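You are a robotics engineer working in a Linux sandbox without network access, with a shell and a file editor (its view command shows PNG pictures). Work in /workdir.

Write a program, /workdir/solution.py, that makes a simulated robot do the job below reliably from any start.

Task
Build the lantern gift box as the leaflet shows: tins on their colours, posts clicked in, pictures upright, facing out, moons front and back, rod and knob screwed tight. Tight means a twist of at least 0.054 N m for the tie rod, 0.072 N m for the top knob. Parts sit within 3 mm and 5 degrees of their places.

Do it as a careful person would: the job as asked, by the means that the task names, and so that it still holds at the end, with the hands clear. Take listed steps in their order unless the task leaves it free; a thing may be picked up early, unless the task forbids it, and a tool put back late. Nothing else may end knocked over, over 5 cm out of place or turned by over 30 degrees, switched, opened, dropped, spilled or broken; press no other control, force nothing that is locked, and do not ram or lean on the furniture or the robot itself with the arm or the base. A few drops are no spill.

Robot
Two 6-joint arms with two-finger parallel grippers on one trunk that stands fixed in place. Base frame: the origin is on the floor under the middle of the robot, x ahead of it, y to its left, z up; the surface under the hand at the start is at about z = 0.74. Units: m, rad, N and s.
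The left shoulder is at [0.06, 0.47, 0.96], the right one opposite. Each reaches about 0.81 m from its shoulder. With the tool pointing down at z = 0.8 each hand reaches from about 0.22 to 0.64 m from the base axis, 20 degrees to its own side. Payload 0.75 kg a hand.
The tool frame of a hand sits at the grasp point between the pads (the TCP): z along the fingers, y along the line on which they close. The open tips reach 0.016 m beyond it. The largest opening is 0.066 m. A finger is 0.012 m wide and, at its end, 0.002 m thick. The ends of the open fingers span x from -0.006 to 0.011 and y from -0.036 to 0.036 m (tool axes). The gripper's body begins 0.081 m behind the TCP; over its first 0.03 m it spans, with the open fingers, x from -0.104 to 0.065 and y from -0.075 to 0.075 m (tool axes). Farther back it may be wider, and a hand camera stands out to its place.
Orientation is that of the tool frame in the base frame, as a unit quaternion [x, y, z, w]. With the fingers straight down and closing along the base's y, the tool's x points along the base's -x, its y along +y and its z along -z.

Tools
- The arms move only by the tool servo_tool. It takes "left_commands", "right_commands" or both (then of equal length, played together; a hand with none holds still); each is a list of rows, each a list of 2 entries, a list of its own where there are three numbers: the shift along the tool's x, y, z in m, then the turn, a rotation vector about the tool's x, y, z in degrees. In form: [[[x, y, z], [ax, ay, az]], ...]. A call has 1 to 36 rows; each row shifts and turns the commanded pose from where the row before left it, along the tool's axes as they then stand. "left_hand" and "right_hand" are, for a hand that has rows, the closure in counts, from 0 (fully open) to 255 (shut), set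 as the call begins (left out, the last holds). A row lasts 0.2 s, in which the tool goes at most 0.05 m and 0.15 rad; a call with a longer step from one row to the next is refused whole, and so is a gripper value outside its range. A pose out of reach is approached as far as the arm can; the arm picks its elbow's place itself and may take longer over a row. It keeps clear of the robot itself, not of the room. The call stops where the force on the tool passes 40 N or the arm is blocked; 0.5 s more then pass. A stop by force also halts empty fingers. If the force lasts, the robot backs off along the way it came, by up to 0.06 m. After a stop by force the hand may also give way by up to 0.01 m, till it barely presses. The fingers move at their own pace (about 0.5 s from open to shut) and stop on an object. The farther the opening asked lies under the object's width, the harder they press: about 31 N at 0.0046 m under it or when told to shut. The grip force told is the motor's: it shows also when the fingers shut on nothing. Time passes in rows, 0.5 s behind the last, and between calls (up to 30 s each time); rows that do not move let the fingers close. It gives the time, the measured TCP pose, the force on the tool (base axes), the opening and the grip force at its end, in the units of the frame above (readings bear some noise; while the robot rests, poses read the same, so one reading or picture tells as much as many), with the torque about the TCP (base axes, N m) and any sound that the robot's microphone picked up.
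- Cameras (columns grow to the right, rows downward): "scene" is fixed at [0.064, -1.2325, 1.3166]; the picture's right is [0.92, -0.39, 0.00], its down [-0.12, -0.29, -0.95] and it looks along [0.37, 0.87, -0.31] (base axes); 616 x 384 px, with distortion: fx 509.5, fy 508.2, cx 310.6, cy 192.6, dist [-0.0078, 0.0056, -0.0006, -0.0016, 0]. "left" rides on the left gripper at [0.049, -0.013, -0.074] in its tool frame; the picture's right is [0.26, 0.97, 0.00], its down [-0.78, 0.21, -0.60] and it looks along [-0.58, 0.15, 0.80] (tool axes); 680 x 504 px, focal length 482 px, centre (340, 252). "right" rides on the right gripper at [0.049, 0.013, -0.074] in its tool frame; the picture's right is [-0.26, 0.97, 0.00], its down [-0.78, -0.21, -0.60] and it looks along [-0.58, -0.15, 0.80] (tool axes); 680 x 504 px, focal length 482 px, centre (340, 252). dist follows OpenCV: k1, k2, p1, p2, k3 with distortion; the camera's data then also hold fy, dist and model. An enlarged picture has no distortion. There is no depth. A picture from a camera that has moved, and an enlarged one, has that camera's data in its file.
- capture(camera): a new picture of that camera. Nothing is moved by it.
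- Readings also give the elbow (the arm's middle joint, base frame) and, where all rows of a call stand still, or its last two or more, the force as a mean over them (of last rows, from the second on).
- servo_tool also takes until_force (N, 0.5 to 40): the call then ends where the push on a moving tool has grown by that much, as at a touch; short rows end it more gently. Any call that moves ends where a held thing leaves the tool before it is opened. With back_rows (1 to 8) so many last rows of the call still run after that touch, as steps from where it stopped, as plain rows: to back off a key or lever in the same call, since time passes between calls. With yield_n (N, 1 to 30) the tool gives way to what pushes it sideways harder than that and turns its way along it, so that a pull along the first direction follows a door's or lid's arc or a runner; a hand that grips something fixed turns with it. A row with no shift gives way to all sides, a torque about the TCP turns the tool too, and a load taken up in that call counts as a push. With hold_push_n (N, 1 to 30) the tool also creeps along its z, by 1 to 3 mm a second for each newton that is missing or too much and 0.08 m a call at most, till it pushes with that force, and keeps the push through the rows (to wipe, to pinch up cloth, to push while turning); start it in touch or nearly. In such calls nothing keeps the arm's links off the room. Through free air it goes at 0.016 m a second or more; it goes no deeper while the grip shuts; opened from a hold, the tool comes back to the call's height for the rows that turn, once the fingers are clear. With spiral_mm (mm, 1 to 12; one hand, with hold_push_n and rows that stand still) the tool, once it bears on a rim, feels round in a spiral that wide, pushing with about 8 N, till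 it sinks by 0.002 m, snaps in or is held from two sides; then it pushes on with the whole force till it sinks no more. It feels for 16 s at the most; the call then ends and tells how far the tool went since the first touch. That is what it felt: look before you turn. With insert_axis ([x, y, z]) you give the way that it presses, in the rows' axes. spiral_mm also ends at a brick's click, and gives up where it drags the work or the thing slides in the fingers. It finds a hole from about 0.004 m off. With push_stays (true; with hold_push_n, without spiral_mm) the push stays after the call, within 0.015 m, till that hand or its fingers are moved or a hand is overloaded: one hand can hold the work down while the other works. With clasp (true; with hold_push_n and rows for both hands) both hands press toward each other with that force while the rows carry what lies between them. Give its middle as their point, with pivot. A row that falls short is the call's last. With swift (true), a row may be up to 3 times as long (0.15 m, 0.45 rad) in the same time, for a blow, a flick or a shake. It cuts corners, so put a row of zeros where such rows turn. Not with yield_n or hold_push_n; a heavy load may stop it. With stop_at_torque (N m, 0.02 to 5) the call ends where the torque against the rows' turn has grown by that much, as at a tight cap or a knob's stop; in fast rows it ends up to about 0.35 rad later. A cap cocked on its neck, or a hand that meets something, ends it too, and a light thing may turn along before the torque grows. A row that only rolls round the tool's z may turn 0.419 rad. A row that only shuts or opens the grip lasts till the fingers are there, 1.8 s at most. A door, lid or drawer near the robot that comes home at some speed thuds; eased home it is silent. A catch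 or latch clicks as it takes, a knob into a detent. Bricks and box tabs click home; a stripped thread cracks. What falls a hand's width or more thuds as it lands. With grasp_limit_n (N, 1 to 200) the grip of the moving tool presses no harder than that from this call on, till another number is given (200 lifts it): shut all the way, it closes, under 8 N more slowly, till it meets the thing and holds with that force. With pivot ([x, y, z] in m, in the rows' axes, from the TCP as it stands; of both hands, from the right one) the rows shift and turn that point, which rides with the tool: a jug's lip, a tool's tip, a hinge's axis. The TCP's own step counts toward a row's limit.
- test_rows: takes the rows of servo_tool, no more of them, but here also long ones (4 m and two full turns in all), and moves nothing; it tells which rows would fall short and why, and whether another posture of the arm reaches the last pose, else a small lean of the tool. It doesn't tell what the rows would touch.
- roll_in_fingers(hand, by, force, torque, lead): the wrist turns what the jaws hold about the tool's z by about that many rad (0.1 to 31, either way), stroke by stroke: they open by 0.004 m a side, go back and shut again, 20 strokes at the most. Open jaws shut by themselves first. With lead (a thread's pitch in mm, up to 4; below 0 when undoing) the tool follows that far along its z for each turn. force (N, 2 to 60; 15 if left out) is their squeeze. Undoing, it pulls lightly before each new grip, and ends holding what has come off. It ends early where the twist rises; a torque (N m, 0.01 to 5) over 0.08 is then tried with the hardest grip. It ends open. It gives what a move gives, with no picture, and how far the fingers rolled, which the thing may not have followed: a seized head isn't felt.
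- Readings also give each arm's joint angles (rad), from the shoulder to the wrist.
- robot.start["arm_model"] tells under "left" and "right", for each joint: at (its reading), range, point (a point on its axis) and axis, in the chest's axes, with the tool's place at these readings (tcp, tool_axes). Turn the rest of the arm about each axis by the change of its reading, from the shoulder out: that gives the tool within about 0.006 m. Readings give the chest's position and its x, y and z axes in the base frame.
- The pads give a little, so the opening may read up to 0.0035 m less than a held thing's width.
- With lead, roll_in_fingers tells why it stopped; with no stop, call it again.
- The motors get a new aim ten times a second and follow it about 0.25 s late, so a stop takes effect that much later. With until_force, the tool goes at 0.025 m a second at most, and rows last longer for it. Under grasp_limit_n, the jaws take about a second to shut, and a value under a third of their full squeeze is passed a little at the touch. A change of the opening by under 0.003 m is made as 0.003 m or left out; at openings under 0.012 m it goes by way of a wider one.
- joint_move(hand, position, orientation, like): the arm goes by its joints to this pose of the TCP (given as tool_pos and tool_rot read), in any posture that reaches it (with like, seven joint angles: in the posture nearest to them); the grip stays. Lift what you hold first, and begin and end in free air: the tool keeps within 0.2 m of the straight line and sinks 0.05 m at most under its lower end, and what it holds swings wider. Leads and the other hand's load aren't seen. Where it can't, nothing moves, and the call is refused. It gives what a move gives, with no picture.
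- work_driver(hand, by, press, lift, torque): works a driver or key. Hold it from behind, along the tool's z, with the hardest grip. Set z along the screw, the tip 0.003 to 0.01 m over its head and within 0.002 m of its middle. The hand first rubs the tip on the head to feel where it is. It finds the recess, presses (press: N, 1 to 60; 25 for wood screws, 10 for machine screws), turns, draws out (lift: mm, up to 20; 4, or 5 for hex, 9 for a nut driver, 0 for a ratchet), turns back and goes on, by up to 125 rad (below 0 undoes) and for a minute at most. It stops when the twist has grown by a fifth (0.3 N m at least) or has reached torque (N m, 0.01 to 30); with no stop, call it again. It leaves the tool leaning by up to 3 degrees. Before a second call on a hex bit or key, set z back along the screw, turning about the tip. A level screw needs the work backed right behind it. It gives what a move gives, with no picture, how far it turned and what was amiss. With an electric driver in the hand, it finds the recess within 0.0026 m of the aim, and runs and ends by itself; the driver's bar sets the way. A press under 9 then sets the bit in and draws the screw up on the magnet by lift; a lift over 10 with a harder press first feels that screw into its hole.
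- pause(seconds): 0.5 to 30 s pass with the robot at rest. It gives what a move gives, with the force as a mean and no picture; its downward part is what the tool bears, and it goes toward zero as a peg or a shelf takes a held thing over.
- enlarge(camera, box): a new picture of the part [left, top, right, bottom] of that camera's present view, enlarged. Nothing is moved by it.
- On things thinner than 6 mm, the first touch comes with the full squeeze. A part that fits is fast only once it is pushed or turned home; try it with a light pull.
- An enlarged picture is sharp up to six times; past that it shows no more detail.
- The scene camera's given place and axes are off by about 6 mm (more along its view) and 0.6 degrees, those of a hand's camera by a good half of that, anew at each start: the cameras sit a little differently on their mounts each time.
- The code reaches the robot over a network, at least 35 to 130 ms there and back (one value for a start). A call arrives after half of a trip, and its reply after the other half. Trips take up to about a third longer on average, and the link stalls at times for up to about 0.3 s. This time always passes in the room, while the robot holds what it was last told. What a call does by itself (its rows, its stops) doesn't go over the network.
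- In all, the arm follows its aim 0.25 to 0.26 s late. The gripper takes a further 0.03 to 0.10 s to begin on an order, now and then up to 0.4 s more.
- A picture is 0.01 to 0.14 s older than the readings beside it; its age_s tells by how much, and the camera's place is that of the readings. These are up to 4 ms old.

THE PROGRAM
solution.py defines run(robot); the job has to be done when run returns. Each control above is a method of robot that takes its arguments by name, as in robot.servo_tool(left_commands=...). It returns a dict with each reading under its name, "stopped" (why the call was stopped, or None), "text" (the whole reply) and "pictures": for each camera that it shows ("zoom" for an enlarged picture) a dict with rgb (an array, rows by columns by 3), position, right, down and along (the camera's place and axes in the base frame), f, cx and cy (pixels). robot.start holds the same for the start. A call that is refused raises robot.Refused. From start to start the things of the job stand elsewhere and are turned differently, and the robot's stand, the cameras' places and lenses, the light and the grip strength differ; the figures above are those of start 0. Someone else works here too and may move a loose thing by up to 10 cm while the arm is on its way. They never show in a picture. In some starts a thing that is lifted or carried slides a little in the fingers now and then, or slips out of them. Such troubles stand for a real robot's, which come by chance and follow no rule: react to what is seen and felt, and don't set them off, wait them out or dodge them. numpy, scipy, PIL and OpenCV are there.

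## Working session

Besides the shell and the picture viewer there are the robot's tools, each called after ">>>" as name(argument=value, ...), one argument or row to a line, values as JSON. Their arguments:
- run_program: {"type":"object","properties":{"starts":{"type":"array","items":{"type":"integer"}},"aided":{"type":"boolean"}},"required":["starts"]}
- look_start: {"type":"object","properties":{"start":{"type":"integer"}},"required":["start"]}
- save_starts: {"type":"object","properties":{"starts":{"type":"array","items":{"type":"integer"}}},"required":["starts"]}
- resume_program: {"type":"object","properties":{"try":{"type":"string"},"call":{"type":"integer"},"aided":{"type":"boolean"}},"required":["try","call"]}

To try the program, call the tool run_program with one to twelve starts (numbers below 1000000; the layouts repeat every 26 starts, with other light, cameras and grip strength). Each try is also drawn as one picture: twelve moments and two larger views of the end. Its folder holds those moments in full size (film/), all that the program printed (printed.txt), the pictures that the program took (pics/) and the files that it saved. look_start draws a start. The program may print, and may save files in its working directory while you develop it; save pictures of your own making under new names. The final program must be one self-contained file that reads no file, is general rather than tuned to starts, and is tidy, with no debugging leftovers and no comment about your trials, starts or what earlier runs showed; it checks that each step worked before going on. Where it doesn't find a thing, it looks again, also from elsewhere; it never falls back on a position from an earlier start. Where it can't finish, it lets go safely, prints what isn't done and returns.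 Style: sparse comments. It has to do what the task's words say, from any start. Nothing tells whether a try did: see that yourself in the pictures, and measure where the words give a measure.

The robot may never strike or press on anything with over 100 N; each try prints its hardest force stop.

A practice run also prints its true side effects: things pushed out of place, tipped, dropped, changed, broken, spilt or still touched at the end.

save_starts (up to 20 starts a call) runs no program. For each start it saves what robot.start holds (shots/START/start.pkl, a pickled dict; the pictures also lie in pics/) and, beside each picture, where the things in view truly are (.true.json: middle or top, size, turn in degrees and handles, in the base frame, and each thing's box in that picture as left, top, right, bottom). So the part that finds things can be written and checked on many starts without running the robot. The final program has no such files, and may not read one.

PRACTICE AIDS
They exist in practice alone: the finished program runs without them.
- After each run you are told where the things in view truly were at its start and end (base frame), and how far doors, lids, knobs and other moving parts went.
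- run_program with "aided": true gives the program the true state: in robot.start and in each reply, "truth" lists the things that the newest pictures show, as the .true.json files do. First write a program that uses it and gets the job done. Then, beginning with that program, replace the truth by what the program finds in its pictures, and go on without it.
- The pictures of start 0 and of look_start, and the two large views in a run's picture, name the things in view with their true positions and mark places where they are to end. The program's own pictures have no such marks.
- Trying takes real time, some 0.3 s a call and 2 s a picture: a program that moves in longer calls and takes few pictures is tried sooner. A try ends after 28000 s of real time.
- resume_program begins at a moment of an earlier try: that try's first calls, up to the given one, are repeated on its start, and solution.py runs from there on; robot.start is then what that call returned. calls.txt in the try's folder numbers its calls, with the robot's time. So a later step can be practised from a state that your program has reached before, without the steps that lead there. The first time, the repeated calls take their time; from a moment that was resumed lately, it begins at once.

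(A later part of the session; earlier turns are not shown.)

```bash
cd /workdir && sed -n 1,300p src/g_job.py
```

```text
# ---------------------------------------------------------------- the job

BENCH = np.array([0.28, 0.002])  # where both hands reach the box with their fingers upright
SPOT = np.array([0.29, 0.25])  # free table beside it


class Mouth:
    """Where a corner of a held part, its toe, enters a hole. Poses are mm and degrees from there, x toward the toe."""

    def __init__(self, arm, part, base, toe, depth, heading=None):
        self.arm, self.part, self.base = arm, part, base
        self.toe = level(*np.array(toe) * MM, np.arctan2(toe[1], toe[0]) if heading is None else heading)
        self.entry = shifted(part.goal, EZ * depth * MM) @ self.toe
        self.last, self.path = None, []

    @property
    def pose(self):
        return self.base.pose @ self.entry

    @property
    def state(self):
        return untwist(inv(self.pose) @ self.part.pose @ self.toe) / spread(1, 1)

    def tool(self, *x):
        return self.pose @ twist(np.r_[x, np.zeros(6 - len(x))] * spread(1, 1)) @ inv(self.part.T @ self.toe)

    def hover(self, *x):
        self.arm.move(self.tool(*x), 0.005, still=2)
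        self.arm.settle(self.tool(*x), self.pose[:3, 3], (1.2, 1.2, 2), 3)
        self.last = np.r_[self.state, 0, 0, 0]

    def push(self, *x, force=(0, 0, 0), wait=True, step=3.0):
        """Steers the toe toward a pose, with the arm's springs set to press it on with a force (N)."""
        x = np.r_[x, np.zeros(6 - len(x)), force]
        n = int(np.abs((x - self.last) * [1, 1, 1, 1, 1, 1, 3, 3, 1]).max() / step) + 1
        for y in np.linspace(self.last, x, n + 1)[1:]:
            strain = self.arm.strain(self.pose[:3, :3] @ y[6:], apply(self.pose, y[:3] * MM))
            self.path.append(self.arm.solve(self.tool(*y[:6])) + strain)
        self.last = x
        if wait:
            path, self.path = self.path, []
            if self.arm.follow(path, still=1, touching=True):
                self.last = np.r_[self.state, 0, 0, 0]
            note("      push", x[:6], x[6:], "->", self.state, self.arm.force)  #dbg
        return self.state

    def withdraw(self, height):
        self.arm.ease()
        self.arm.move(shifted(self.arm.pose, EZ * (height - min(self.state[2], 0)) * MM), 0.004, still=3)


def way_through(*stops):
    return [blend(a, b, s) for a, b in zip(stops, stops[1:])
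            for s in np.linspace(0, 1, int(norm(untwist(inv(a) @ b) * [1, 1, 1, 0, 0, 0.15]) / 0.012) + 2)[1:]]


class Job(Kit):
    def slide(self, arms, body, holds, poses):
        """Drags a body over the table through these poses, by the best of the holds (cost, the fingertips' place, width)."""
        start, grips = body.T, []
        for arm, (cost, hold, width), tilt in itertools.product(arms, holds, (10, 20, 30, 36, 44)):
            R = hold[:3, :3] @ aim(0, tilt * DEG)
            G = frame(hold[:3, 3] - R @ FINGERTIP, R)
            path = [arm.chain.solve(T @ G, 0.0, 0.97) for T in [shifted(start, EZ * 0.04), start] + poses[::4] + poses[-1:]]
            if arm.load is None and all(q is not None for q in path) and self.gap(arm, path[1], [body, *arm.mate.bodies], width + 0.02) > 0.002:
                grips.append((cost + tilt + 20 * np.abs(path)[:, 3].max() + 100 * arms.index(arm), arm, G, width, path[0]))
        if not grips:
            raise Trouble(f"the {body.name} is out of reach")
        _, arm, G, width, above = min(grips, key=lambda g: g[0])
        note("   hold", arm.side, G[:3, 3] / MM, G[:3, 2])  #dbg
        self.rest(arm.mate)
        arm.grip(width + 0.025)
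        self.travel(arm, above)
        self.confirm(arm, body)
        arm.settle(shifted(start @ G, EZ * 0.026), within=(2, 2, 3))
        arm.move(start @ G, 0.005)
        arm.settle(start @ G, within=(2, 2, 1.5))
        arm.grip(0.0)
        note("pinch", arm.opening, arm.force)  #dbg
        if abs(arm.opening - width) > 0.008:
            raise Missing(body, "isn't between the fingers")
        path = [arm.q]
        for T in poses:
            path.append(arm.solve(shifted(T @ G, EZ * 0.002), path[-1]))
        self.calibration.forget(body)
        try:
            stopped = arm.follow(path[1:])
            note("dragged", stopped, arm.force, untwist(inv(poses[-1] @ G) @ arm.pose) / spread(1, 1))  #dbg
            if not stopped:
                arm.settle(frame((*(poses[-1] @ G)[:2, 3], arm.pose[2, 3]), (poses[-1] @ G)[:3, :3]), within=(3, 3, 9), tries=3)
        finally:
            T = arm.pose @ inv(G)
            body.T = level(*T[:2, 3], start[2, 3], yaw_of(T))
        arm.ease()
        arm.grip(width + 0.02)
        arm.move(shifted(arm.pose, EZ * 0.05))
        arm.grip(0.066)

    def way_to_bench(self):
        """Poses of the base on its way along the rack to the bench."""
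        base, start = self.base, self.base.T
        square_on = yaw_of(start) - wrap(yaw_of(start) - yaw_of(self.rack.T), np.pi / 2)
        end = level(*BENCH, TABLE + FEET, yaw_of(start) - wrap(yaw_of(start), np.pi / 2))
        x = apply(inv(self.rack.T), start[:3, 3])[0]
        skin = base.shape.skin[base.shape.skin[:, 2] > 0.01]

        def lane(y):
            return [level(*apply(self.rack.T, (at, y, 0))[:2], TABLE + FEET, square_on) for at in (x - 0.02, min(x - 0.03, -0.225))]

        def risk(poses):
            room = [min(b.shape.gap(apply(inv(b.pose) @ T, skin), 0.03) for b in self.things if not b.rides_on(base)) for T in poses]
            return np.sum(np.exp(-np.array(room) / 0.005) + 0.01)
        return min([way_through(start, end)] + [way_through(start, *lane(y), end) for y in np.arange(-0.24, -0.3, -0.01)], key=risk)

    def place_base(self, within=0.007):
        """Slides the base to the bench, by the web between two wells or by something on it, and measures it there."""
        base, turns = self.base, [frame(R=R) for R in quarters()]
        for attempt in range(3):
            if norm(base.place[:2] - BENCH) < (0.007 if attempt else within):
                return
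            holds = [(3 * side, A @ frame(np.array([side * WELL, 0, DECK - 9]) * MM), 0.017) for A in turns for side in (-1, 1)]
            holds += [(40 * (1 + (part.name == "tin")), part.T @ frame(EZ * (part.shape.skin[:, 2].max() - 0.02)) @ A, part.width)
                      for part in self.family(base, ("base", "panel")) for A in turns]
            self.slide([self.right, self.left], base, holds, self.way_to_bench())
            for arm in (self.right, self.left):
                if arm.load is None:
                    self.rest(arm.mate)
                    looks = [((-70 * arm.sign,), 0.28, (15,)), ((-130 * arm.sign, -120 * arm.sign), 0.28, (10,))]
                    self.calibrate(arm, base, self.family(base, ["panel"]), EZ * DECK * MM, looks, 1)
            note("   bench", base.place / MM, yaw_of(base.T) / DEG)  #dbg

    def slide_rack(self, goal):
        """Slides the rack by the web between two of its empty holes."""
        webs = [(-y / 5, frame(np.array([TIN_SLOTS[0][0], y, RACK_TOP - 7]) * MM), 0.025) for y in (-68, 0, 68)]
        self.slide([self.left], self.rack, webs, way_through(self.rack.T, goal))
        self.relocate(self.rack)
        note("   rack at", self.rack.place / MM, yaw_of(self.rack.T) / DEG, "for", goal[:2, 3] / MM, yaw_of(goal) / DEG)  #dbg

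    def bring_rack(self, panel, grips):
        """Draws the rack nearer and turns it a little, if the panel is beyond the arm's reach."""
        rack, arm = self.rack, self.left

        def stretch(T, panel):
            return min(arm.chain.stretch(shifted(T @ panel.slot @ G, EZ * 0.03)) for G in grips)
        for attempt in range(3):
            if panel.parent is not rack or stretch(rack.T, panel) < 0.972:
                return
            self.rack_home = rack.T if self.rack_home is None else self.rack_home
            shifts = sorted(itertools.product(range(0, -120, -5), range(0, 100, 5)), key=norm)
            goals = (level(*rack.place[:2] + np.array(shift) * MM, TABLE, 15 * DEG) for shift in shifts)
            goal = next((T for T in goals if all(stretch(T, other) < 0.95 for other in self.panels if other.parent is rack)
                         and self.base.shape.gap(apply(inv(self.base.T) @ T, rack.shape.skin), 0.03) > 0.02), None)
            if goal is None:
                raise Trouble("the panels are out of reach")
            self.slide_rack(goal)

    def return_rack(self):
        for attempt in range(3):
            if self.rack_home is None or norm(untwist(inv(self.rack_home) @ self.rack.T) / spread(20, 12)) < 1:
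                return
            self.slide_rack(self.rack_home)

    def grasp(self, arm, part, G, opening, axial=False):
        T = part.pose @ G
        back = (-T[:3, 2] if axial else EZ) * (apply(part.pose, part.shape.skin)[:, 2].max() - T[2, 3] + 0.026)
        arm.grip(opening)
        self.travel(arm, arm.solve(shifted(T, back), np.zeros(6)))
        self.confirm(arm, part)
        T = part.pose @ G
        arm.settle(shifted(T, back), within=(1.5, 1.5, 6), tries=3)
        arm.move(T, 0.01, still=2)
        arm.settle(T, within=(1.5, 1.5, 3), tries=3)
        before = arm.pose  #dbg
        arm.grip(0.0)
        note("   gripped", arm.opening / MM, untwist(inv(before) @ arm.pose) / spread(1, 1))  #dbg
        if not 0.4 * part.width < arm.opening < part.width + 0.004:
            raise Missing(part, "isn't between the fingers")

    @staticmethod
    def shut_on(arm, pose, G):
        """The pose in the hand of a part that stood so, once the fingers have centred it."""
        return twist(untwist(inv(arm.pose) @ pose @ G) * [1, 0, 1, 0, 1, 0]) @ inv(G)

    def take(self, arm, part, options, opening, lifts, release=None, axial=False):
        """Picks a part up by the best of the options; gives the grip and the place that go with it."""
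        G, place = self.choose(arm, part, options, opening, lifts, release)
        self.grasp(arm, part, G, opening, axial)
        part.origin, stocked = part.pose, part.parent is self.rack
        part.parent, part.T, arm.load = arm.hand, self.shut_on(arm, part.origin, G), part
        arm.move(shifted(arm.pose, EZ * lifts[0]), 0.01)
        if not stocked:
            self.back_off(arm)
        return G, place

    def hold(self, arm, part, options, opening, lifts, release=None):
        """Gets a part into the hand, with a grip that serves to build it in."""
        if arm.load is None:
            part.grip, place = self.take(arm, part, options, opening, lifts, release)
            part.goal = inv(self.base.pose) @ place
        elif self.has_slid(part):
            self.regrip(arm, part)

    def has_slid(self, part):
        change = untwist(part.T @ part.grip)
        return norm(change[:3]) > 0.011 or norm(change[3:]) > {"rod": 2.5, "knob": 6}.get(part.name, 9) * DEG

    def mind(self, arm, part):
        self.watch(arm, part)
        if self.has_slid(part):
            raise Trouble(f"the {part.name} has slid in the fingers")

    def regrip(self, arm, part):
        """Stands the part on the table, where the loosened fingers keep it upright while they go over to its grip."""
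        held, G, opening = inv(part.T), part.grip, part.width + 0.011
        spots = [level(*SPOT + [0, y], TABLE, yaw * DEG) for y in (-0.03, 0.03) for yaw in range(-180, 180, 30)] if arm is self.left else [part.origin]
        spot = max(spots, key=lambda S: self.ease_of(arm, [S @ blend(held, G, s) for s in (0, 0.5, 1)], opening=opening))
        note("   spot", spot[:3, 3], yaw_of(spot) / DEG)  #dbg
        self.travel(arm, arm.solve(shifted(spot, EZ * 0.035) @ held, np.zeros(6)))
        arm.grip(0.0, 10)
        arm.move(shifted(spot, -EZ * 0.001) @ held, 0.005, still=2)
        note("   stood", untwist(inv(spot) @ part.pose) / spread(1, 1), arm.force)  #dbg
        spot = level(*part.place[:2], spot[2, 3], yaw_of(part.pose))
        arm.ease()
        if part.name in ("post", "rod"):
            arm.grip(0.0, 4)
        else:
            arm.grip(opening)
        arm.move(spot @ G, 0.01, still=2)
        arm.settle(spot @ G, within=(1.5, 1.5, 2), tries=3)
        part.T = self.shut_on(arm, spot, G)
        arm.grip(0.0)
        arm.move(shifted(arm.pose, EZ * 0.03), 0.01)

    def release(self, arm, part, opening, lift):
        arm.ease()
        arm.load = None
        part.parent, part.T = self.base, part.goal
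        arm.grip(opening)
        arm.move(shifted(arm.pose, EZ * lift), 0.015, still=0)
        if not self.seated(arm.mate, part):
            raise Missing(part, "isn't in its place")

    def observe(self, arm, points, poses, stay=True):
        """Puts the other hand's camera where it sees the points and stays out of the way of these poses."""
        closing = np.arctan2(poses[0][1, 1], poses[0][0, 1]) / DEG
        azimuths = sorted(range(20, 170, 10), key=lambda a: abs(wrap(arm.sign * a - closing, 180)) + 0.6 * abs(a - 90))
        ghosts = [body for T in poses for body in arm.ghost(arm.solve(T, np.zeros(6)))]
        if arm.mate.opening < 0.05:
            arm.mate.grip(0.066)
        self.travel(arm.mate, self.viewpoint(arm.mate, points, arm.sign * np.array(azimuths), (0.27, 0.32, 0.38), (15, 25, 5),
                                             (arm.load,), ghosts, stay and not self.stray), still=4)

    def ease_of(self, arm, poses, ignore=(), opening=None):
        """Room and comfort of the arm at these poses; higher is better."""
        joints = [arm.chain.solve(T, 0.0, 0.98) for T in poses]
        if any(q is None for q in joints):
            return -np.inf
        return min(self.gap(arm, q, [*ignore, *arm.mate.bodies], opening, 0.01, False) / MM
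                   - abs(q[3]) - 3 * arm.chain.stretch(T) - 4 * max(0, 0.7 - q[4]) - 20 * max(0, abs(q[5]) - 2.4) for q, T in zip(joints, poses))

    def lead_in(self, arm, part, depth, toes, lean, dip):
        """Dips a leaning part's lowest corner into its hole, draws it against the wall, and rights it there."""
        mouth = max((Mouth(arm, part, self.base, toe, depth) for toe in toes),
                    key=lambda m: self.ease_of(arm, [m.tool(-4.5, 0, 32, 0, lean), m.tool(0, 0, 0, 0, lean)], [self.base]))
        note("   lean toward", mouth.pose[:3, 0])  #dbg
        hole = apply(self.base.pose @ part.goal, EZ * depth * MM)
        points = [hole + EZ * z + 0.008 * np.array([a, b, 0]) for a, b in CORNERS for z in (0.002, 0.025, 0.05)]
        self.travel(arm, arm.solve(mouth.tool(-4.5, 0, 32, 0, lean), np.zeros(6)))
        self.observe(arm, points, [mouth.tool(5, 0, -3, 0, lean), mouth.tool(0, 0, -depth), arm.pose])
        for attempt in range(4):
            self.mind(arm, part)
            mouth.hover(-4.5, 0, 5, 0, lean)
            mouth.push(-4.5, 0, -dip, 0, lean)
            mouth.push(0, 0, -dip - 0.5, 0, lean, wait=False)
            for push in (1.2, 2.2, 3.2):
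                if mouth.push(0, 0, -dip - 0.5, 0, lean, force=(push, 0, -1.5))[0] > -1.5:
                    break
            if norm(mouth.state[:2]) < 7:
                mouth.push(0, 0, -dip - 1, 0, 0.7 * lean, force=(1.5, 0, -3.5), wait=False)
                mouth.push(0, 0, -dip - 2, force=(1.5, 0, -3.5), wait=False)
                for sway in ((0, -2), (2, 0), (-2, 0), (0, 2), (0, -3.5)):
                    state = mouth.push(0, 0, -8, *sway, force=(0.8, 0, -3))
                    if norm(state[:2]) > 7:
                        break
                    if state[2] < -5:
                        return mouth
            mouth.withdraw(20)
        raise Trouble(f"the {part.name} doesn't go in")

    def place_tin(self, i):
        arm, tin = self.left, self.tins[i]
        if tin.parent is self.base:
            return
        grips = [(tilt - 2 * depth, frame(EZ * (TIN_HEIGHT - depth) * MM, aim(heading * DEG, tilt * DEG)))
                 for heading in (-60, -30, 0, 30) for tilt in (5, 15, 25) for depth in (12, 22)]
        places = [self.base.pose @ level(*self.wells[i], k * np.pi / 4) for k in range(8)]
        self.hold(arm, tin, [(*grip, place) for grip in grips for place in places], 0.056, (0.04, 0.1), 0.05)
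        mouth = self.lead_in(arm, tin, WELL_DEPTH, [rot(EZ * k * np.pi / 4) @ (20, 0, 0) for k in range(8)], 10, 4)
        mouth.push(0, 0, -WELL_DEPTH, force=(0, 0, -2))
        self.watch(arm, tin)
```

```bash
cd /workdir && sed -n 300,600p src/g_job.py; cat src/h_run.py
```

```text
        self.watch(arm, tin)
        note("   seen", mouth.state)  #dbg
        if norm(mouth.state[:2]) > 3.5 or mouth.state[2] > 3 - WELL_DEPTH:
            raise Trouble("a tin doesn't sink into its well")
        self.release(arm, tin, 0.05, 0.06)

    def place_post(self, i):
        arm, post = self.left, self.posts[i]
        if post.parent is not self.base:
            sockets = [np.array(corner) * MM for corner in square(SOCKET, DECK - TENON)]
            socket = max((p for p in sockets if all(norm(other.T[:3, 3] - p) > 0.01 for other in self.posts[:i])),
                         key=lambda p: apply(self.base.pose, p) @ [0.2, 1, 0])
            grips = [(tilt + h / 3, frame(EZ * h * MM, aim(heading * DEG, tilt * DEG)))
                     for heading in (-90, 0, 90) for tilt in (0, 5, 12, 20, 28) for h in (90, 110, 125)]
            places = [self.base.pose @ level(*socket, k * np.pi / 2) for k in range(4)]
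            self.hold(arm, post, [(*grip, place) for grip in grips for place in places], 0.034, (0.045, 0.08))
            mouth = self.lead_in(arm, post, TENON, square(5.9, 0), 15, 2.4)
            arm.snapped = False
            for force in (8, 13, 18, 23, 28):
                if mouth.push(0, 0, -TENON, force=(0, 0, -force))[2] < -TENON - 4 or arm.snapped:
                    break
            note("   snapped", arm.snapped, force, mouth.state)  #dbg
            post.fast = arm.snapped
            if not post.fast:
                self.watch(arm, post)
                if norm(mouth.state[:2]) > 3 or mouth.state[2] > -7:
                    raise Trouble("a post doesn't sink into its socket")
            self.release(arm, post, 0.034, 0.17 - post.grip[2, 3])
        if not post.fast:
            self.press_home(arm, post)

    def press_home(self, arm, post):
        """Presses on a post's top with the shut fingers till it clicks."""
        top, R = apply(post.pose, EZ * POST_HEIGHT * MM), (post.pose @ post.grip)[:3, :3]
        T = frame(top - R @ FINGERTIP, R)
        self.travel(arm, arm.solve(shifted(T, EZ * 0.02), np.zeros(6)))
        arm.grip(0.0)
        arm.settle(shifted(T, EZ * 0.008), top + EZ * 0.008, (1, 1, 3), 4)
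        arm.snapped = False
        arm.follow(arm.line(T, 0.003), touching=True)
        for force in (8, 14, 20, 26, 32):
            if arm.snapped or arm.follow([arm.solve(T) + arm.strain(-force * EZ, top)], touching=True):
                break
        note("   pressed", arm.snapped, force, arm.force, untwist(inv(T) @ arm.pose) / spread(1, 1))  #dbg
        arm.ease()
        arm.move(shifted(arm.pose, EZ * 0.025), 0.015, still=0)
        post.fast = arm.snapped
        if not post.fast:
            raise Trouble("a post doesn't click")

    def seek(self, mouth):
        """Rubs a held nut over the end of its screw till it drops on."""
        arm, part = mouth.arm, mouth.part
        for attempt in range(6):
            self.mind(arm, part)
            mouth.hover(0, 0, 3)
            mouth.push(0, 0, 0, wait=False)
            depth = mouth.push(0, 0, -0.5, force=(0, 0, -2))[2]
            for n, x in enumerate((0, 0.8, 1.6, 0, -0.8, -1.6)):
                if depth > -1.3:
                    depth = mouth.push(x, 2.5 * (-1) ** n, -1, force=(0, 0.7 * (-1) ** n, -2), step=1.5)[2]
            mouth.push(0, 0, -2.5, force=(0, 0, -2))
            self.mind(arm, part)
            note("   seen", mouth.state)  #dbg
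            if -7 < mouth.state[2] < -1.5 and norm(mouth.state[:2]) < 1.2:
                part.parent, part.T, arm.load = self.base, part.goal, None
                return
            mouth.withdraw(8)
        raise Trouble(f"the {part.name} doesn't find its thread")

    def screw(self, arm, part, free_run, tight, squeeze=200):
        """Screws a part down; near its seat in short strokes, since slipping fingers soon wander off it."""
        height, twists = (part.pose @ part.grip)[2, 3] + 0.006, []

        def centre(within):
            arm.settle(frame((*self.base.place[:2], height), aim(yaw_of(arm.pose @ frame(R=aim(0).T)))), within=(within, within, 4), tries=3)
        while len(twists) < 32:
            turn, before = min(2.7 - arm.wound, max(0.45, free_run - part.turned)), arm.wound
            if turn > 0.5:
                if arm.roll(turn, turn / (2 * np.pi) * MM, 0.2, stop_at_torque=0.04):
                    free_run = min(free_run, part.turned + 6)
                else:
                    part.drags.append(arm.torque[2])
            else:
                arm.roll(turn, 0.0, 0.06)
                twists.append(arm.torque[2] - np.median(part.drags or [0.1]))
            part.turned += arm.wound - before
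            note("   turned", round(part.turned, 2), arm.torque[2], arm.opening, np.array(twists[-1:]))  #dbg
            arm.grip(part.width + 0.02)
            if len(twists) > 3 and np.mean(twists[-4:]) > 0.8 * tight and sorted(twists)[-2] > 1.3 * tight:
                break
            if arm.wound > 2.1:
                centre(3)
                arm.roll(-2.7 - arm.wound)
            centre(1.3)
            arm.grip(0.0, squeeze)
            if arm.opening < 0.4 * part.width:
                raise Missing(part, "isn't between the fingers")
            arm.follow([arm.q + arm.strain(-4 * EZ, arm.pose[:3, 3])], touching=True, still=0)
        else:
            arm.grip(part.width + 0.02)
            if np.mean(twists[-12:]) < 0.7 * tight:
                raise Trouble(f"the {part.name} doesn't get tight")
        arm.move(shifted(arm.pose, EZ * (part.shape.skin[:, 2].max() + 0.025 - part.grip[2, 3])), 0.015, still=0)
        if not self.seated(arm.mate, part):
            raise Missing(part, "isn't in its place")

    def place_rod(self):
        arm, rod = self.left, self.rod
        if rod.parent is self.base:
            self.grasp(arm, rod, rod.grip, 0.034)
        else:
            square_on, foot = wrap(yaw_of(self.base.T), np.pi / 2), apply(self.base.pose, EZ * DECK * MM)
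            options = [(h / 3, frame(EZ * h * MM, aim(heading * DEG)), level(*foot, square_on - heading * DEG))
                       for heading in range(-180, 180, 15) for h in (150, 170, 190)]
            self.hold(arm, rod, options, 0.034, (0.035, 0.08))
            mouth = Mouth(arm, rod, self.base, (0, 0, 0), STUD, square_on - yaw_of(self.base.pose @ rod.goal))
            self.travel(arm, arm.solve(mouth.tool(0, 0, 75), np.zeros(6)))
            self.observe(arm, [mouth.pose[:3, 3] + np.array(p) * MM for z in (2, 20, 40) for p in square(4, z)], [mouth.tool(0)])
            self.mind(arm, rod)
            mouth.hover(0, 0, 14)
            self.seek(mouth)
        self.screw(arm, rod, 35, 0.054)

    @staticmethod
    def edge_grip(offset, tilt, depth):
        """On a panel's top edge, the hand tilted in the panel's plane."""
        return frame(np.array([0, offset, PANEL_HEIGHT - depth]) * MM, aim(-np.pi / 2, tilt * DEG))

    def find_grooves(self, mouth, tip):
        """One low corner of the panel finds its groove first, then the other."""
        mouth.hover(-2, 0, 4, 0, tip)
        mouth.push(-2, 0, 0, 0, tip, wait=False)
        if not any(mouth.push(-2, y, -2, 0, tip, force=(0, 0.25 * y, -2), step=1.5)[2] < -2.5 for y in (0, 2.5, -2.5)):
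            return False
        if not any(mouth.push(0.5, y, -7, 0, tip, force=(1.2, 0.2 * y, -1.5), step=1.5)[0] > -2 for y in (0, 2.5, -2.5)):
            return False
        for yaw in (0, 1.5, -1.5, 2.5, -2.5):
            state = mouth.push(0.5, 0, -9, 0, 0.5, yaw, force=(1.0, 0, -2), step=1.0)
            if state[2] + 2.1 * state[4] < -3:
                break
        self.watch(mouth.arm, mouth.part)
        x, y, z, _, tip, yaw = mouth.state
        note("   seen", mouth.state)  #dbg
        return max(z, z + 2.1 * tip) < -2 and max(abs(x), abs(y), abs(y - 2.1 * yaw)) < 5

    def slot_panel(self, arm, panel):
        depth, tip = POST_HEIGHT - TENON, 3.0
        mouth = max((Mouth(arm, panel, self.base, (0, y, 0), depth) for y in (-60.4, 60.4)),
                    key=lambda m: self.ease_of(arm, [m.tool(-2, 0, 24, 0, tip)]))
        self.travel(arm, arm.solve(mouth.tool(-2, 0, 24, 0, tip), np.zeros(6)))
        points = [apply(mouth.pose, np.array([x, y, z]) * MM) for x in (5, -10, -110, -126) for y in (-4, 4) for z in (2, 40)]
        self.observe(arm, points, [mouth.tool(0, 0, 10), mouth.tool(0, 0, -depth)], False)
        for attempt in range(4):
            self.mind(arm, panel)
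            if self.find_grooves(mouth, tip):
                break
            mouth.withdraw(12)
        else:
            raise Trouble("a panel doesn't find its grooves")
        mouth.push(0, 0, -20, force=(0, 0, -1.5), step=5)
        for z in (-45, -70, -95, -115, 5 - depth):
            arm.move(mouth.tool(0, 0, z), 0.006)
            note("      slide", mouth.state, arm.force)  #dbg
        self.watch(arm, panel)
        note("   seen", mouth.state)  #dbg
        if mouth.state[2] > 10 - depth or norm(mouth.state[:2]) > 8:
            raise Trouble("a panel sticks in its grooves")
        self.release(arm, panel, 0.02, 0.045)

    def place_panel(self, i):
        arm, panel = self.left, self.panels[i]
        if panel.parent is self.base:
            return
        if arm.load is None:
            sides = [frame(R=R) @ frame(np.array([-SOCKET, 0, DECK]) * MM) for R in quarters()]
            sides = [T for T in sides if (abs(T[:3, 0] @ self.front) > 0.5) == (panel in self.moons)
                     and not any(other.parent is self.base and np.allclose(other.T, T) for other in self.panels)]
            panel.goal = min(sides, key=lambda T: apply(self.base.pose @ T, (0, 0, 0)) @ [-1, 1, 0])
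            place = self.base.pose @ panel.goal
            grips = [(depth, self.edge_grip(offset, tilt, depth)) for offset in (-15, 0, 15) for tilt in (-35, -25, 25, 35, 45, 52) for depth in (9, 16)]
            panel.grip = max(grips, key=lambda g: 0.25 * g[0] + self.ease_of(arm, [shifted(place @ g[1], EZ * h) for h in (0.003, 0.157)], [panel], 0.012))[1]
            note("   side", place[:3, 3], panel.grip[:3, 3] / MM, panel.grip[:3, 2])  #dbg
            options = [((offset == 0) * 5 - depth, self.edge_grip(offset, tilt, depth), None) for offset in (0, 20, 40) for tilt in (25, 35, 45) for depth in (9, 16)]
            self.bring_rack(panel, [G for _, G, _ in options])
            self.take(arm, panel, options, 0.04, (0.028, 0), axial=True)
        if self.has_slid(panel):
            self.regrip(arm, panel)
        self.slot_panel(arm, panel)

    def place_roof(self, roof, size, rest):
        """Threads a roof over the rod, down to what it rests on, so many mm above the deck."""
        arm, depth, (_, _, eave, _, foot, _) = self.right, ROD_HEIGHT - rest, size
        if roof.parent is self.base:
            return
        if arm.load is None and roof.grip is None:
            self.find_roofs([roof])
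        goal, opening, turns = frame(EZ * (DECK + rest - eave) * MM), roof.width + 0.02, [frame(R=R) for R in quarters()]
        options = [(tilt, A @ frame(EZ * (foot + 17) * MM, aim(0, tilt * DEG)), self.base.pose @ goal @ B)
                   for A in turns for B in turns for tilt in range(5, 35, 5)]
        self.hold(arm, roof, options, opening, (0.06, (depth + 25) * MM))
        mouth = Mouth(arm, roof, self.base, (0, 0, eave), depth, 0.0)
        self.travel(arm, arm.solve(mouth.tool(0, 0, eave + 16), np.zeros(6)))
        points = [self.base.place + np.array(p) * MM for z in (DECK + 70, DECK + 135, DECK + ROD_HEIGHT + 20) for p in square(80, z)]
        self.observe(arm, points, [mouth.tool(0, 0, 20), mouth.tool(0, 0, -depth)], False)
        cross = np.array([(0, 0), (1, 0), (0, 1), (-1, 0), (0, -1)])
        for attempt in range(4):
            self.mind(arm, roof)
            mouth.hover(0, 0, 4)
            if (any(mouth.push(x, y, -5, force=(0.2 * x, 0.2 * y, -1))[2] < -3 for x, y in 3 * cross)
                    and any(mouth.push(x, y, -22, force=(0.2 * x, 0.2 * y, -1.5))[2] < -18 for x, y in 1.5 * cross)):
                break
            mouth.withdraw(10)
        else:
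            raise Trouble(f"the {roof.name} doesn't go over the rod")
        rim = eave - depth
        for z in np.linspace(-22, rim + 6, int(depth / 25) + 1)[1:]:
            arm.move(mouth.tool(0, 0, z), 0.006)
            note("      slide", mouth.state, arm.force)  #dbg
        for attempt in range(3):
            self.watch(arm, roof)
            mouth.last = np.r_[mouth.state, 0, 0, 0]
            if any(mouth.push(0, 0, rim - 3, 0, 0, yaw, force=(0, 0, -1.5), step=1.5)[2] < rim - 2 for yaw in (0, 1, -1, 2, -2, 3, -3)):
                mouth.push(0, 0, -depth, force=(0, 0, -3))
            self.watch(arm, roof)
            note("   seen", mouth.state)  #dbg
            if mouth.state[2] < 2.5 - depth:
                break
            arm.ease()
            arm.move(shifted(arm.pose, EZ * 0.005), 0.004, still=2)
        else:
            raise Trouble(f"the {roof.name} doesn't settle")
        self.release(arm, roof, opening, (depth - foot + 30) * MM)

    def stand_knob(self):
        """Takes the lying knob with the hand tilted one way, and stands it on the table with the hand tilted the other."""
        arm, knob = self.right, self.knob
        middle, axis = apply(knob.T, KNOB_MIDDLE), knob.T[:3, 2]
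        side = unit(np.cross(EZ, axis))
        R = np.c_[np.cross(side, axis), side, axis]
        knob.T = frame(middle - R @ KNOB_MIDDLE, R)

        def grip(tilt, roll):
            R = aim(0, tilt * DEG, roll)
            return frame(KNOB_MIDDLE - 0.009 * R[:, 2], R)
        spots = [level(0.31, y, TABLE, yaw * DEG) for y in (-0.27, -0.35) for yaw in range(0, 360, 30)]
        options = [(0, G, spot) for G in (grip(52, 0), grip(40, np.pi)) for spot in spots]
        lying = [level(0.36, -0.3, TABLE + 0.0144, yaw * DEG) @ frame(R=rot(EY * np.pi / 2)) @ frame(-KNOB_MIDDLE) for yaw in (-45, 0, 60, 120)]
        options += [(200, grip(90, roll), place) for roll in (0, np.pi) for place in lying]
        G, place = self.take(arm, knob, options, 0.056, (0.05, 0.04))
        self.travel(arm, arm.solve(shifted(place, EZ * 0.02) @ inv(knob.T), np.zeros(6)))
        T = shifted(place, EZ * -0.001) @ inv(knob.T)
        arm.move(T, 0.005, still=2)
        arm.settle(T, place[:3, 3], (3, 3, 1.5), 2)
        arm.ease()
        knob.parent, knob.T, arm.load = None, place, None
        arm.grip(0.056)
        arm.move(shifted(arm.pose, EZ * 0.05), 0.015, still=0)

    def place_knob(self):
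        arm, knob = self.right, self.knob
        if knob.parent is self.base:
            self.grasp(arm, knob, knob.grip, 0.056)
        else:
            if knob not in self.things:
                self.find_knob()
            for attempt in range(4):
                if arm.load is None and knob.T[2, 2] < 0.9:
                    self.stand_knob()
                    if not self.study_knob(apply(knob.T, KNOB_MIDDLE)):
                        raise Missing(knob)
            if arm.load is None:
                if knob.T[2, 2] < 0.9:
                    raise Trouble("the knob won't stand")
                knob.T = frame(apply(knob.T, KNOB_MIDDLE) - KNOB_MIDDLE)
            square_on, foot = wrap(yaw_of(self.base.T), np.pi / 2), apply(self.base.pose, EZ * (DECK + KNOB_SEAT) * MM)
            options = [(0, frame(EZ * 0.028, aim(heading * DEG)), level(*foot, square_on - heading * DEG)) for heading in range(-180, 180, 15)]
            self.hold(arm, knob, options, 0.056, (0.04, 0.025))
            mouth = Mouth(arm, knob, self.base, (0, 0, 0), ROD_HEIGHT - KNOB_SEAT, square_on - yaw_of(self.base.pose @ knob.goal))
            self.travel(arm, arm.solve(mouth.tool(0, 0, 16), np.zeros(6)))
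            self.observe(arm, [mouth.pose[:3, 3] + np.array(p) * MM for z in (-30, -5, 20) for p in square(16, z)], [mouth.tool(0)], False)
            self.seek(mouth)
        self.screw(arm, knob, 39, 0.072, 14)
class Lantern(Job):
    done = 0

    def steps(self):
        step = functools.partial
        return [("finding the rack", self.survey_rack), ("finding the base", self.survey_base),
                ("finding the roofs", step(self.find_roofs, self.roofs)), ("the base", self.place_base),
                *[(f"the {colour} tin", step(self.place_tin, i)) for i, colour in enumerate(COLOURS)],
                *[(f"post {i + 1}", step(self.place_post, i)) for i in range(4)],
                ("the tie rod", self.place_rod),
                *[(f"panel {n + 1}", step(self.place_panel, i)) for n, i in enumerate((1, 0, 3, 2))],
                ("the large roof", step(self.place_roof, self.roofs[0], LARGE_ROOF, 130)),
                ("the small roof", step(self.place_roof, self.roofs[1], SMALL_ROOF, 174)),
                ("the top knob", self.place_knob), ("putting the rack back", self.return_rack)]

    def recover(self):
        """Gets the hands clear and finds what has gone astray."""
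        for arm in self.arms:
            arm.ease()
            if arm.load is None and arm.opening < 0.05:
                arm.grip(arm.opening + 0.016)
            self.back_off(arm)
        while self.astray:
            body = self.astray[-1]
            if body in (self.base, self.rack):
                self.relocate(body)
            else:
                self.find_part(body)
            self.astray.remove(body)

    def persist(self, step):
        """Tries a step till it works, looking from other places each time; gives the last trouble if it never does."""
        self.stray, self.astray, last = 0.0, [], None
        for attempt in range(8):
            try:
                if attempt:
                    self.stray = self.dice.uniform(-18, 18) if attempt > 1 else 0.0
                    self.recover()
                if self.done > 3:
                    self.place_base(0.018)
                step()
                return None
            except Trouble as trouble:
                last = trouble
                note("RETRY", trouble, [f"{f.name}:{f.lineno}" for f in __import__("traceback").extract_tb(trouble.__traceback__)][1:])  #dbg
                if isinstance(trouble, Missing) and trouble.body not in self.astray:
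                    self.astray.append(trouble.body)
        return last

    def let_go(self, arm):
        """Puts what the hand holds back where it came from, and clears the hand."""
        self.astray = []
        self.recover()
        if arm.load is not None:
            part = arm.load
            T = (part.origin if part.slot is None else self.rack.pose @ part.slot) @ inv(part.T)
            self.travel(arm, arm.solve(shifted(T, EZ * 0.04), np.zeros(6)))
            arm.settle(shifted(T, EZ * 0.025), T[:3, 3], tries=3)
            arm.move(T, 0.004, still=2)
            part.attach(None)
            arm.load = None
            self.recover()
        self.rest(arm)

    def build(self):
        steps = self.steps()
        while self.done < len(steps):
            note("STEP", self.done, steps[self.done][0])  #dbg
            trouble = self.persist(steps[self.done][1])
            if trouble:
                print(f"Stopped because {trouble}. Not done: {', '.join(name for name, _ in steps[self.done:])}.")
                break
            self.done += 1
            save(self, f"step{self.done}")  #dbg
        for arm in self.arms:
            try:
                self.let_go(arm)
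            except Trouble as trouble:
                print(f"The {arm.side} hand isn't parked because {trouble}.")


def run(robot):
    Lantern(robot).build()
```

```bash
cd /workdir && cat tmp/sum.sh tmp/lg.sh; X="bench|rack at" tmp/sum.sh 049 2>&1 | head -120
```

```text
#!/bin/bash
# usage: sum.sh RUNNO [tail lines]
for d in /workdir/runs/$1_start*; do b=$(basename $d); echo "== $b"; W=${W:-190} /workdir/tmp/lg.sh $b | grep -E "STOP|thud|crack|RETRY|CRASH|pressed|Error|STEP${X:+|$X}" | grep -v "raise " | sed -E "s/'//g" | awk '/STEP/{s=$3;next}{if($0!=p){k=$0;sub(/^\[[0-9]+\]/,"",k); if(k!=pk) print "s" s, $0; pk=k}}' | tail -${2:-12}; done
#!/bin/bash
# usage: lg.sh RUN [grep -v pattern]   (RUN: 040 or 040_start1)
f=/workdir/runs/$1/log.txt; [ -f $f ] || f=$(ls /workdir/runs/$1*/log.txt | head -1)
sed -E 's/(\.[0-9]{3})[0-9]+/\1/g; s/  +/ /g' $f | grep -vE "${2:-^$}" | cut -c1-${W:-170}
== 049_start29
s3 [58] bench [266.01 8.94 742.82] 91.134
s3 [83] bench [298.07 -7.99 742.79] 87.765
s3 [112] bench [267.03 6. 742.6 ] 92.004
s4 [151] RETRY a tin doesnt sink into its well [place_tin:1871]
s4 [161] RETRY the tin slipped from the fingers [place_tin:1865, hold:1769, regrip:1799, grip:938, send:853, call:844]
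s4 [171] RETRY the tin isnt where it was [recover:2180, find_part:1503, confirm:1470]
== 049_start40
s3 [61] bench [273.13 5.43 741.61] 90.166
s3 [88] bench [280.55 1.66 741.67] 90.015
s13 [456] rack at [496.65 155.88 739.94] 13.038 for [500.93 162.01] 14.999
s20 [860] rack at [548.62 149.42 740.13] -4.902 for [550.93 152.01] -4.263
== 049_start50
s3 [58] bench [276.84 2.92 742.2 ] 0.711
s14 [506] RETRY the panel has slid in the fingers [place_panel:2056, slot_panel:2022, mind:1778]
s15 [559] rack at [516.65 249.32 740.12] 13.481 for [519.67 253.72] 14.999
s15 [562] RETRY the panel isnt where it was [place_panel:2053, take:1755, grasp:1736, confirm:1470]
== 049_start51
s3 [55] bench [306. -97.37 742.57] 90.307
s3 [82] bench [279.38 4.47 742.65] 91.035
s15 [552] rack at [496.45 159.61 740.46] 12.169 for [501.13 164.15] 14.999
s20 [885] rack at [525.7 158.36 740.62] -0.003 for [526.13 159.15] 0.658
== 049_start56
s3 [56] bench [276.9 -0.13 742.44] -0.221
s11 [295] RETRY the post doesnt go in [place_post:1884, lead_in:1856]
s11 [302] RETRY the post has slid in the fingers [place_post:1884, lead_in:1839, mind:1778]
s14 [621] RETRY a panel doesnt find its grooves [place_panel:2056, slot_panel:2027]
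s16 [745] rack at [506.24 258.13 740.11] 9.855 for [510.89 263.78] 14.999
== 049_start57
s3 [38] RETRY the base isnt where it was [place_base:1692, slide:1642, confirm:1470]
s3 [49] RETRY the right arm cant reach there [place_base:1692, slide:1652, solve:825]
== 049_start59
s3 [64] bench [277.87 3.85 742.5 ] 90.221
s15 [527] rack at [499.06 160.04 740.53] 13.677 for [500.5 163.8] 14.999
s20 [852] rack at [521.03 161.11 740.42] 3.784 for [520.5 158.8] 3.511
== 049_start60
s3 [58] bench [267.4 4.18 741.97] 91.784
s3 [87] bench [278.98 2.47 742.16] 89.761
s7 [177] RETRY no free way for the left arm [place_tin:1866, lead_in:1836, travel:1129]
s15 [642] rack at [511.85 243.93 739.65] 6.795 for [519.87 255.01] 14.999
s16 [701] rack at [505.27 238.92 739.88] 11.503 for [511.85 243.93] 14.999
s17 [759] right servo_tool STOP stopped in row 8 (right hand): the held thing left the tool; the commanded pose is now the measured one 
s17 [759] RETRY the large roof slipped from the fingers [place_roof:2068, hold:1766, take:1758, move:909, follow:877, send:853, call:844]
s19 [970] RETRY the knob doesnt find its thread [place_knob:2149, seek:1936]
s19 [1033] RETRY the knob has slid in the fingers [place_knob:2149, seek:1930, mind:1778]
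s20 [1235] rack at [525.57 255.07 740.12] -2.210 for [524.87 250.01] -2.578
== 049_start62
s3 [62] bench [274.24 -1.34 740.63] 90.058
s9 [251] pressed True 14 [-0.6 -3.4 21.9] [-1.68 1.42 -8.46 -0.41 -1.12 -0.03]
s13 [620] RETRY a panel doesnt find its grooves [place_panel:2056, slot_panel:2027]
s14 [706] RETRY a panel sticks in its grooves [place_panel:2056, slot_panel:2035]
s14 [718] RETRY the left arm cant reach there [place_panel:2056, slot_panel:2018, solve:825]
== 049_start63
s3 [59] bench [293.74 -68.33 742.72] 89.725
s3 [86] bench [268.49 9.23 742.62] 90.864
s3 [118] bench [288.96 -1.47 742.78] 89.144
s14 [541] rack at [495.68 156.12 740.4 ] 12.833 for [499.53 161.49] 14.999
s20 [926] rack at [528.7 156.69 740.53] -0.402 for [529.53 156.49] -0.564
== 049_start67
s3 [60] bench [274.59 2.05 741.94] 90.203
s10 [293] RETRY the post doesnt go in [place_post:1884, lead_in:1856]
s14 [559] rack at [510.02 207.88 740.59] 12.271 for [513.07 215.28] 14.999
s19 [784] RETRY the knob isnt where it was [place_knob:2138]
s20 [930] rack at [543.27 200.98 740.6 ] 0.316 for [543.07 200.28] -0.038
== 049_start68
s3 [65] bench [281.54 3.52 742.36] -0.578
s15 [512] rack at [508.53 207.07 740.28] 11.387 for [510.81 211.22] 14.999
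s20 [842] rack at [522.78 215.33 740.44] 1.445 for [520.81 211.22] 0.417
```

```bash
cd /workdir && cat dev/aided.py dev/full.py dev/dry.py | head -220
```

```text
def guess(job,robot):
    g=lambda n:truths(robot,n)
    b=g('lantern base')[0]; job.base=Body('base',base_shape(),level(*b['centre'][:2],.742,b['yaw']*DEG))
    posts=np.array(sorted([t['centre'] for t in g('corner post')],key=lambda c:c[1])); rod=np.array(g('tie rod')[0]['centre'])
    d=rod-posts[0]; yaw=np.arctan2(-d[0],d[1]); c=(posts.sum(0)+rod)/5
    rack=job.rack=Body('rack',rack_shape(),level(c[0],c[1],.74,yaw))
    job.tins=[Body('tin',tin_shape(),frame(np.array(p)*MM),rack) for p in TIN_SLOTS]
    job.posts=[Body('post',post_shape(),frame(np.array(p)*MM),rack) for p in POST_SLOTS]
    job.rod=Body('rod',rod_shape(),frame(np.array(ROD_SLOT)*MM),rack)
    job.panels=[Body('panel',panel_shape(),frame(np.array(p)*MM,rot(EY*DEG*(2.7 if p[0]>100 else 0))),rack) for p in PANEL_SLOTS]
    job.roofs=[]
    for n,h,t in (('large roof',LARGE_ROOF,0),('small roof',SMALL_ROOF,0)):
        b=g(n)[0]; job.roofs.append(Body(n,roof_shape(*h),level(*b['centre'][:2],.749,b['yaw']*DEG)))
    job.things=[job.base,rack,job.rod]+job.tins+job.posts+job.panels+job.roofs
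def survey(job):
    L,R=job.arms
    job.rest(R)
    stock=job.tins+job.posts+[job.rod,job.rack]+job.panels[:2]
    for arm,body,tg,focus,views in ((L,job.rack,stock,apply(job.rack.T,(-.02,0,.08)),[((-30,),.36,(0,)),((-85,-70),.33,(10,)),((15,0),.36,(25,10)),((-40,),.3,(30,20))]),
            (R,job.base,[job.base],job.base.place+[0,0,.03],[((40,),.33,(0,10)),((100,85),.3,(10,20)),((-5,10),.3,(20,10)),((50,),.24,(35,25))])):
        V=[]
        for az,d,t in views:
            job.travel(arm,job.viewpoint(arm,focus,az,(d,d+.05),t),still=4); v=arm.capture(); V.append((v,arm.reply))
        job.measure_mount(arm,[v for v,_ in V])
        for v,r in V:
            arm.read(r)
            if job.sight(arm,v,body,tg,60): job.calibration.solve()
        note(arm.side,arm.offsets/DEG,job.calibration.misses)
        if arm is L: job.rest(L)
def save(job,name):
    class P(pickle.Pickler):
        def persistent_id(s,o): return 'robot' if o is job.left.robot else None
        def reducer_override(s,o):
            if isinstance(o,type) and o.__module__=='<run_path>': return eval,('__import__("builtins").CLASSES["%s"]'%o.__name__,)
            return NotImplemented
    keep=[getattr(a,'reply',None) for a in job.arms]
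    for a in job.arms: a.reply=None
    P(open(name+'.pkl','wb')).dump((CALLS[0],job))
    for a,k in zip(job.arms,keep): a.reply=k
    note('SAVED',name,'real',round(time.time()-T0))
def restore(robot,path):
    import builtins; builtins.CLASSES=globals()
    class U(pickle.Unpickler):
        def persistent_load(s,p): return robot
    CALLS[0],job=U(open(path,'rb')).load()
    for a in job.arms: a.__dict__.setdefault('aimed',None)
    job.room.shape=room_shape()
    for a in job.arms: a.chain.sense=np.sign(a.chain.axes[5] @ a.chain.tool[:3, 2])
    job.__dict__.setdefault('knob',Body('knob',knob_shape()))
    for r,h in zip(job.roofs,(LARGE_ROOF,SMALL_ROOF)): r.shape=roof_shape(*h)
    for b in job.things:
        f={'post':post_shape,'rod':rod_shape,'base':base_shape,'knob':knob_shape}.get(b.name)
        if f: b.shape=f()
    return job
T0=time.time()
def bench(job):
    L,R=job.arms
    job.slide_base(); c=job.base.place+[0,0,.03]
    job.calibrate(R,job.base,[job.base],c,[((70,),.28,(15,)),((130,120),.28,(10,))]); job.rest(R)
    job.calibrate(L,job.base,[job.base],c,[((-70,),.28,(15,)),((-130,-120),.28,(10,))])
    note(L.offsets/DEG,R.offsets/DEG,job.calibration.misses); note(job.base.place*1000,yaw_of(job.base.T)/DEG,job.rack.place*1000)
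run=guarded(run)
# kinematic dry run: python dev/dry.py LAYOUT...
import sys,os,glob,json,pickle,time,traceback
os.environ['OMP_NUM_THREADS']=os.environ['OPENBLAS_NUM_THREADS']='1'
os.makedirs('/workdir/tmp/dry%d'%os.getpid(),exist_ok=True); os.chdir('/workdir/tmp/dry%d'%os.getpid())
exec(compile(open(os.environ.get('SOL','/workdir/solution.py')).read(),'/workdir/solution.py','exec'))
class Mock:
    class Refused(Exception): pass
    def __init__(s,n):
        s.start=pickle.load(open(f'/workdir/shots/{n}/start.pkl','rb')); s.n=n
        s.chain={k:Chain(s.start,k) for k in('left','right')}
        s.q={k:np.array(s.start[k+'_joint angles'])[JOINTS] for k in s.chain}
        s.open={k:.066 for k in s.chain}; s.time=0; s.width=0.02
        T={}
        for f in glob.glob(f'/workdir/shots/{n}/pics/*.true.json'):
            d=json.load(open(f)); d=d if isinstance(d,list) else d.get('things',d)
            for t in d: T[(t['name'],tuple(t['centre']))]=t
        s.start['truth']=list(T.values())
    def servo_tool(s,**a):
        for k in s.chain:
            if k+'_commands' in a:
                T=s.chain[k].pose(s.q[k])
                for d,r in a[k+'_commands']:
                    T=T@frame(d,rot(np.array(r)*DEG)); c=s.chain[k]
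                    lim=c.limits; c.limits=lim+[-.2,.2]; q=c.solve(T,s.q[k][5],1.0); c.limits=lim
                    if q is not None: s.q[k]=q
                s.time+=.2*len(a[k+'_commands'])+.5
            if k+'_hand' in a: s.open[k]=(1-a[k+'_hand']/255)*.066 or s.width
        r={'stopped':None,'text':'heard: snap'}
        for k,c in s.chain.items():
            T=c.pose(s.q[k]); q7=np.zeros(7); q7[JOINTS]=s.q[k]
            r.update({k+'_tool_pos':T[:3,3],k+'_tool_rot':Rotation.from_matrix(T[:3,:3]).as_quat(),k+'_joint angles':q7,k+'_wrist_force':np.zeros(3),k+'_torque':np.zeros(3),k+'_opening':s.open[k]})
        return r
FRICTION*=1e-3
Arm.strain=lambda s,f,at:np.linalg.solve(s.chain.jacobian(s.q,at),np.r_[f*[1e-4,1e-4,5e-4],0,0,0])
save=snap=lambda *a:None
Arm.capture=lambda s,keep=False:None
Kit.confirm=Kit.seated=lambda s,*a,**k:True
Cell.watch=Cell.measure_mount=lambda s,*a,**k:None
Cell.sight=lambda s,*a,**k:True
Calibration.solve=lambda s:None
_grasp=Job.grasp
def grasp(s,arm,part,*a,**k):
    arm.robot.width=part.width-.0005
    return _grasp(s,arm,part,*a,**k)
Job.grasp=grasp
_slide=Job.slide
def slide(s,arms,body,*a):
    arms[0].robot.width=.017 if body is s.base else .025
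    return _slide(s,arms,body,*a)
Job.slide=slide
def screw(s,arm,part,*a):
    arm.grip(part.width+.02)
    arm.roll(-2.7-arm.wound); arm.roll(2.7-arm.wound)
    arm.move(shifted(arm.pose, EZ * (part.shape.skin[:, 2].max() + 0.025 - part.grip[2, 3])), 0.015, still=0)
Job.screw=screw
def layout(job,robot):
    g=lambda n:truths(robot,n)
    b=g('lantern base')[0]; job.base.T=level(*b['centre'][:2],.742,b['yaw']*DEG)
    posts=np.array([t['centre'] for t in g('corner post')]+[g('tie rod')[0]['centre']]); yaw=(g('tie rod')[0]['yaw']+90)*DEG
    c=np.array(g('tie rod')[0]['centre'])-rot(EZ*yaw)@(0,.104,0)
    job.rack.T=level(c[0],c[1],.74,yaw)
    for r in job.roofs:
        b=g(r.name)[0]; r.T=level(*b['centre'][:2],.749,b['yaw']*DEG)
    job.things=[job.base,job.rack,job.rod]+job.tins+job.posts+job.panels+job.roofs
    job.tins=job.tins[::-1]; job.moons=[job.panels[1],job.panels[3]]
    w=np.array(square(WELL,DECK-WELL_DEPTH))*MM; job.wells=w[[3,2,1,0]]; job.front=unit((job.wells[0]+job.wells[1])*[1,1,0])
    rng=np.random.default_rng(robot.n)
    job.knob.T=frame((job.roofs[0].place[0]-.14,job.roofs[0].place[1]-.11,.749))
def discover(job,arm,body,yaws,region,hidden=()):
    job.rest(arm.mate); m=middle_of(region,.05)
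    job.look(arm,m,arm.heading(m)+np.array([0,15,-15,35,-35]),(.42,.37,.3),(0,10,20),[*hidden,*job.family(body)])
    if job.done<2: layout(job,job.left.robot)
Kit.discover=discover
def survey(job):
    layout(job,job.left.robot); job.rest(job.right)
Kit.survey_rack=survey
Kit.orient_base=lambda s:None
Kit.find_roofs=lambda s,r:next(s.tray_views())
Kit.find_knob=lambda s:s.things.append(s.knob)
if __name__=='__main__':
  for n in map(int,sys.argv[1:]):
    r=Mock(n); t=time.time(); job=Lantern(r); N=[]
    def note(*a):
        if a[0]=='RETRY' or (os.environ.get('V') and any(k in str(a[0]) for k in os.environ['V'].split(','))): print('  ',job.done,*a,flush=True)
    try: job.build(); print(n,'done',job.done,round(r.time),round(time.time()-t),flush=True)
    except Exception as e:
        print(n,'FAIL',job.done,repr(e),[f'{f.name}:{f.lineno}' for f in traceback.extract_tb(e.__traceback__)][-5:],flush=True)
```

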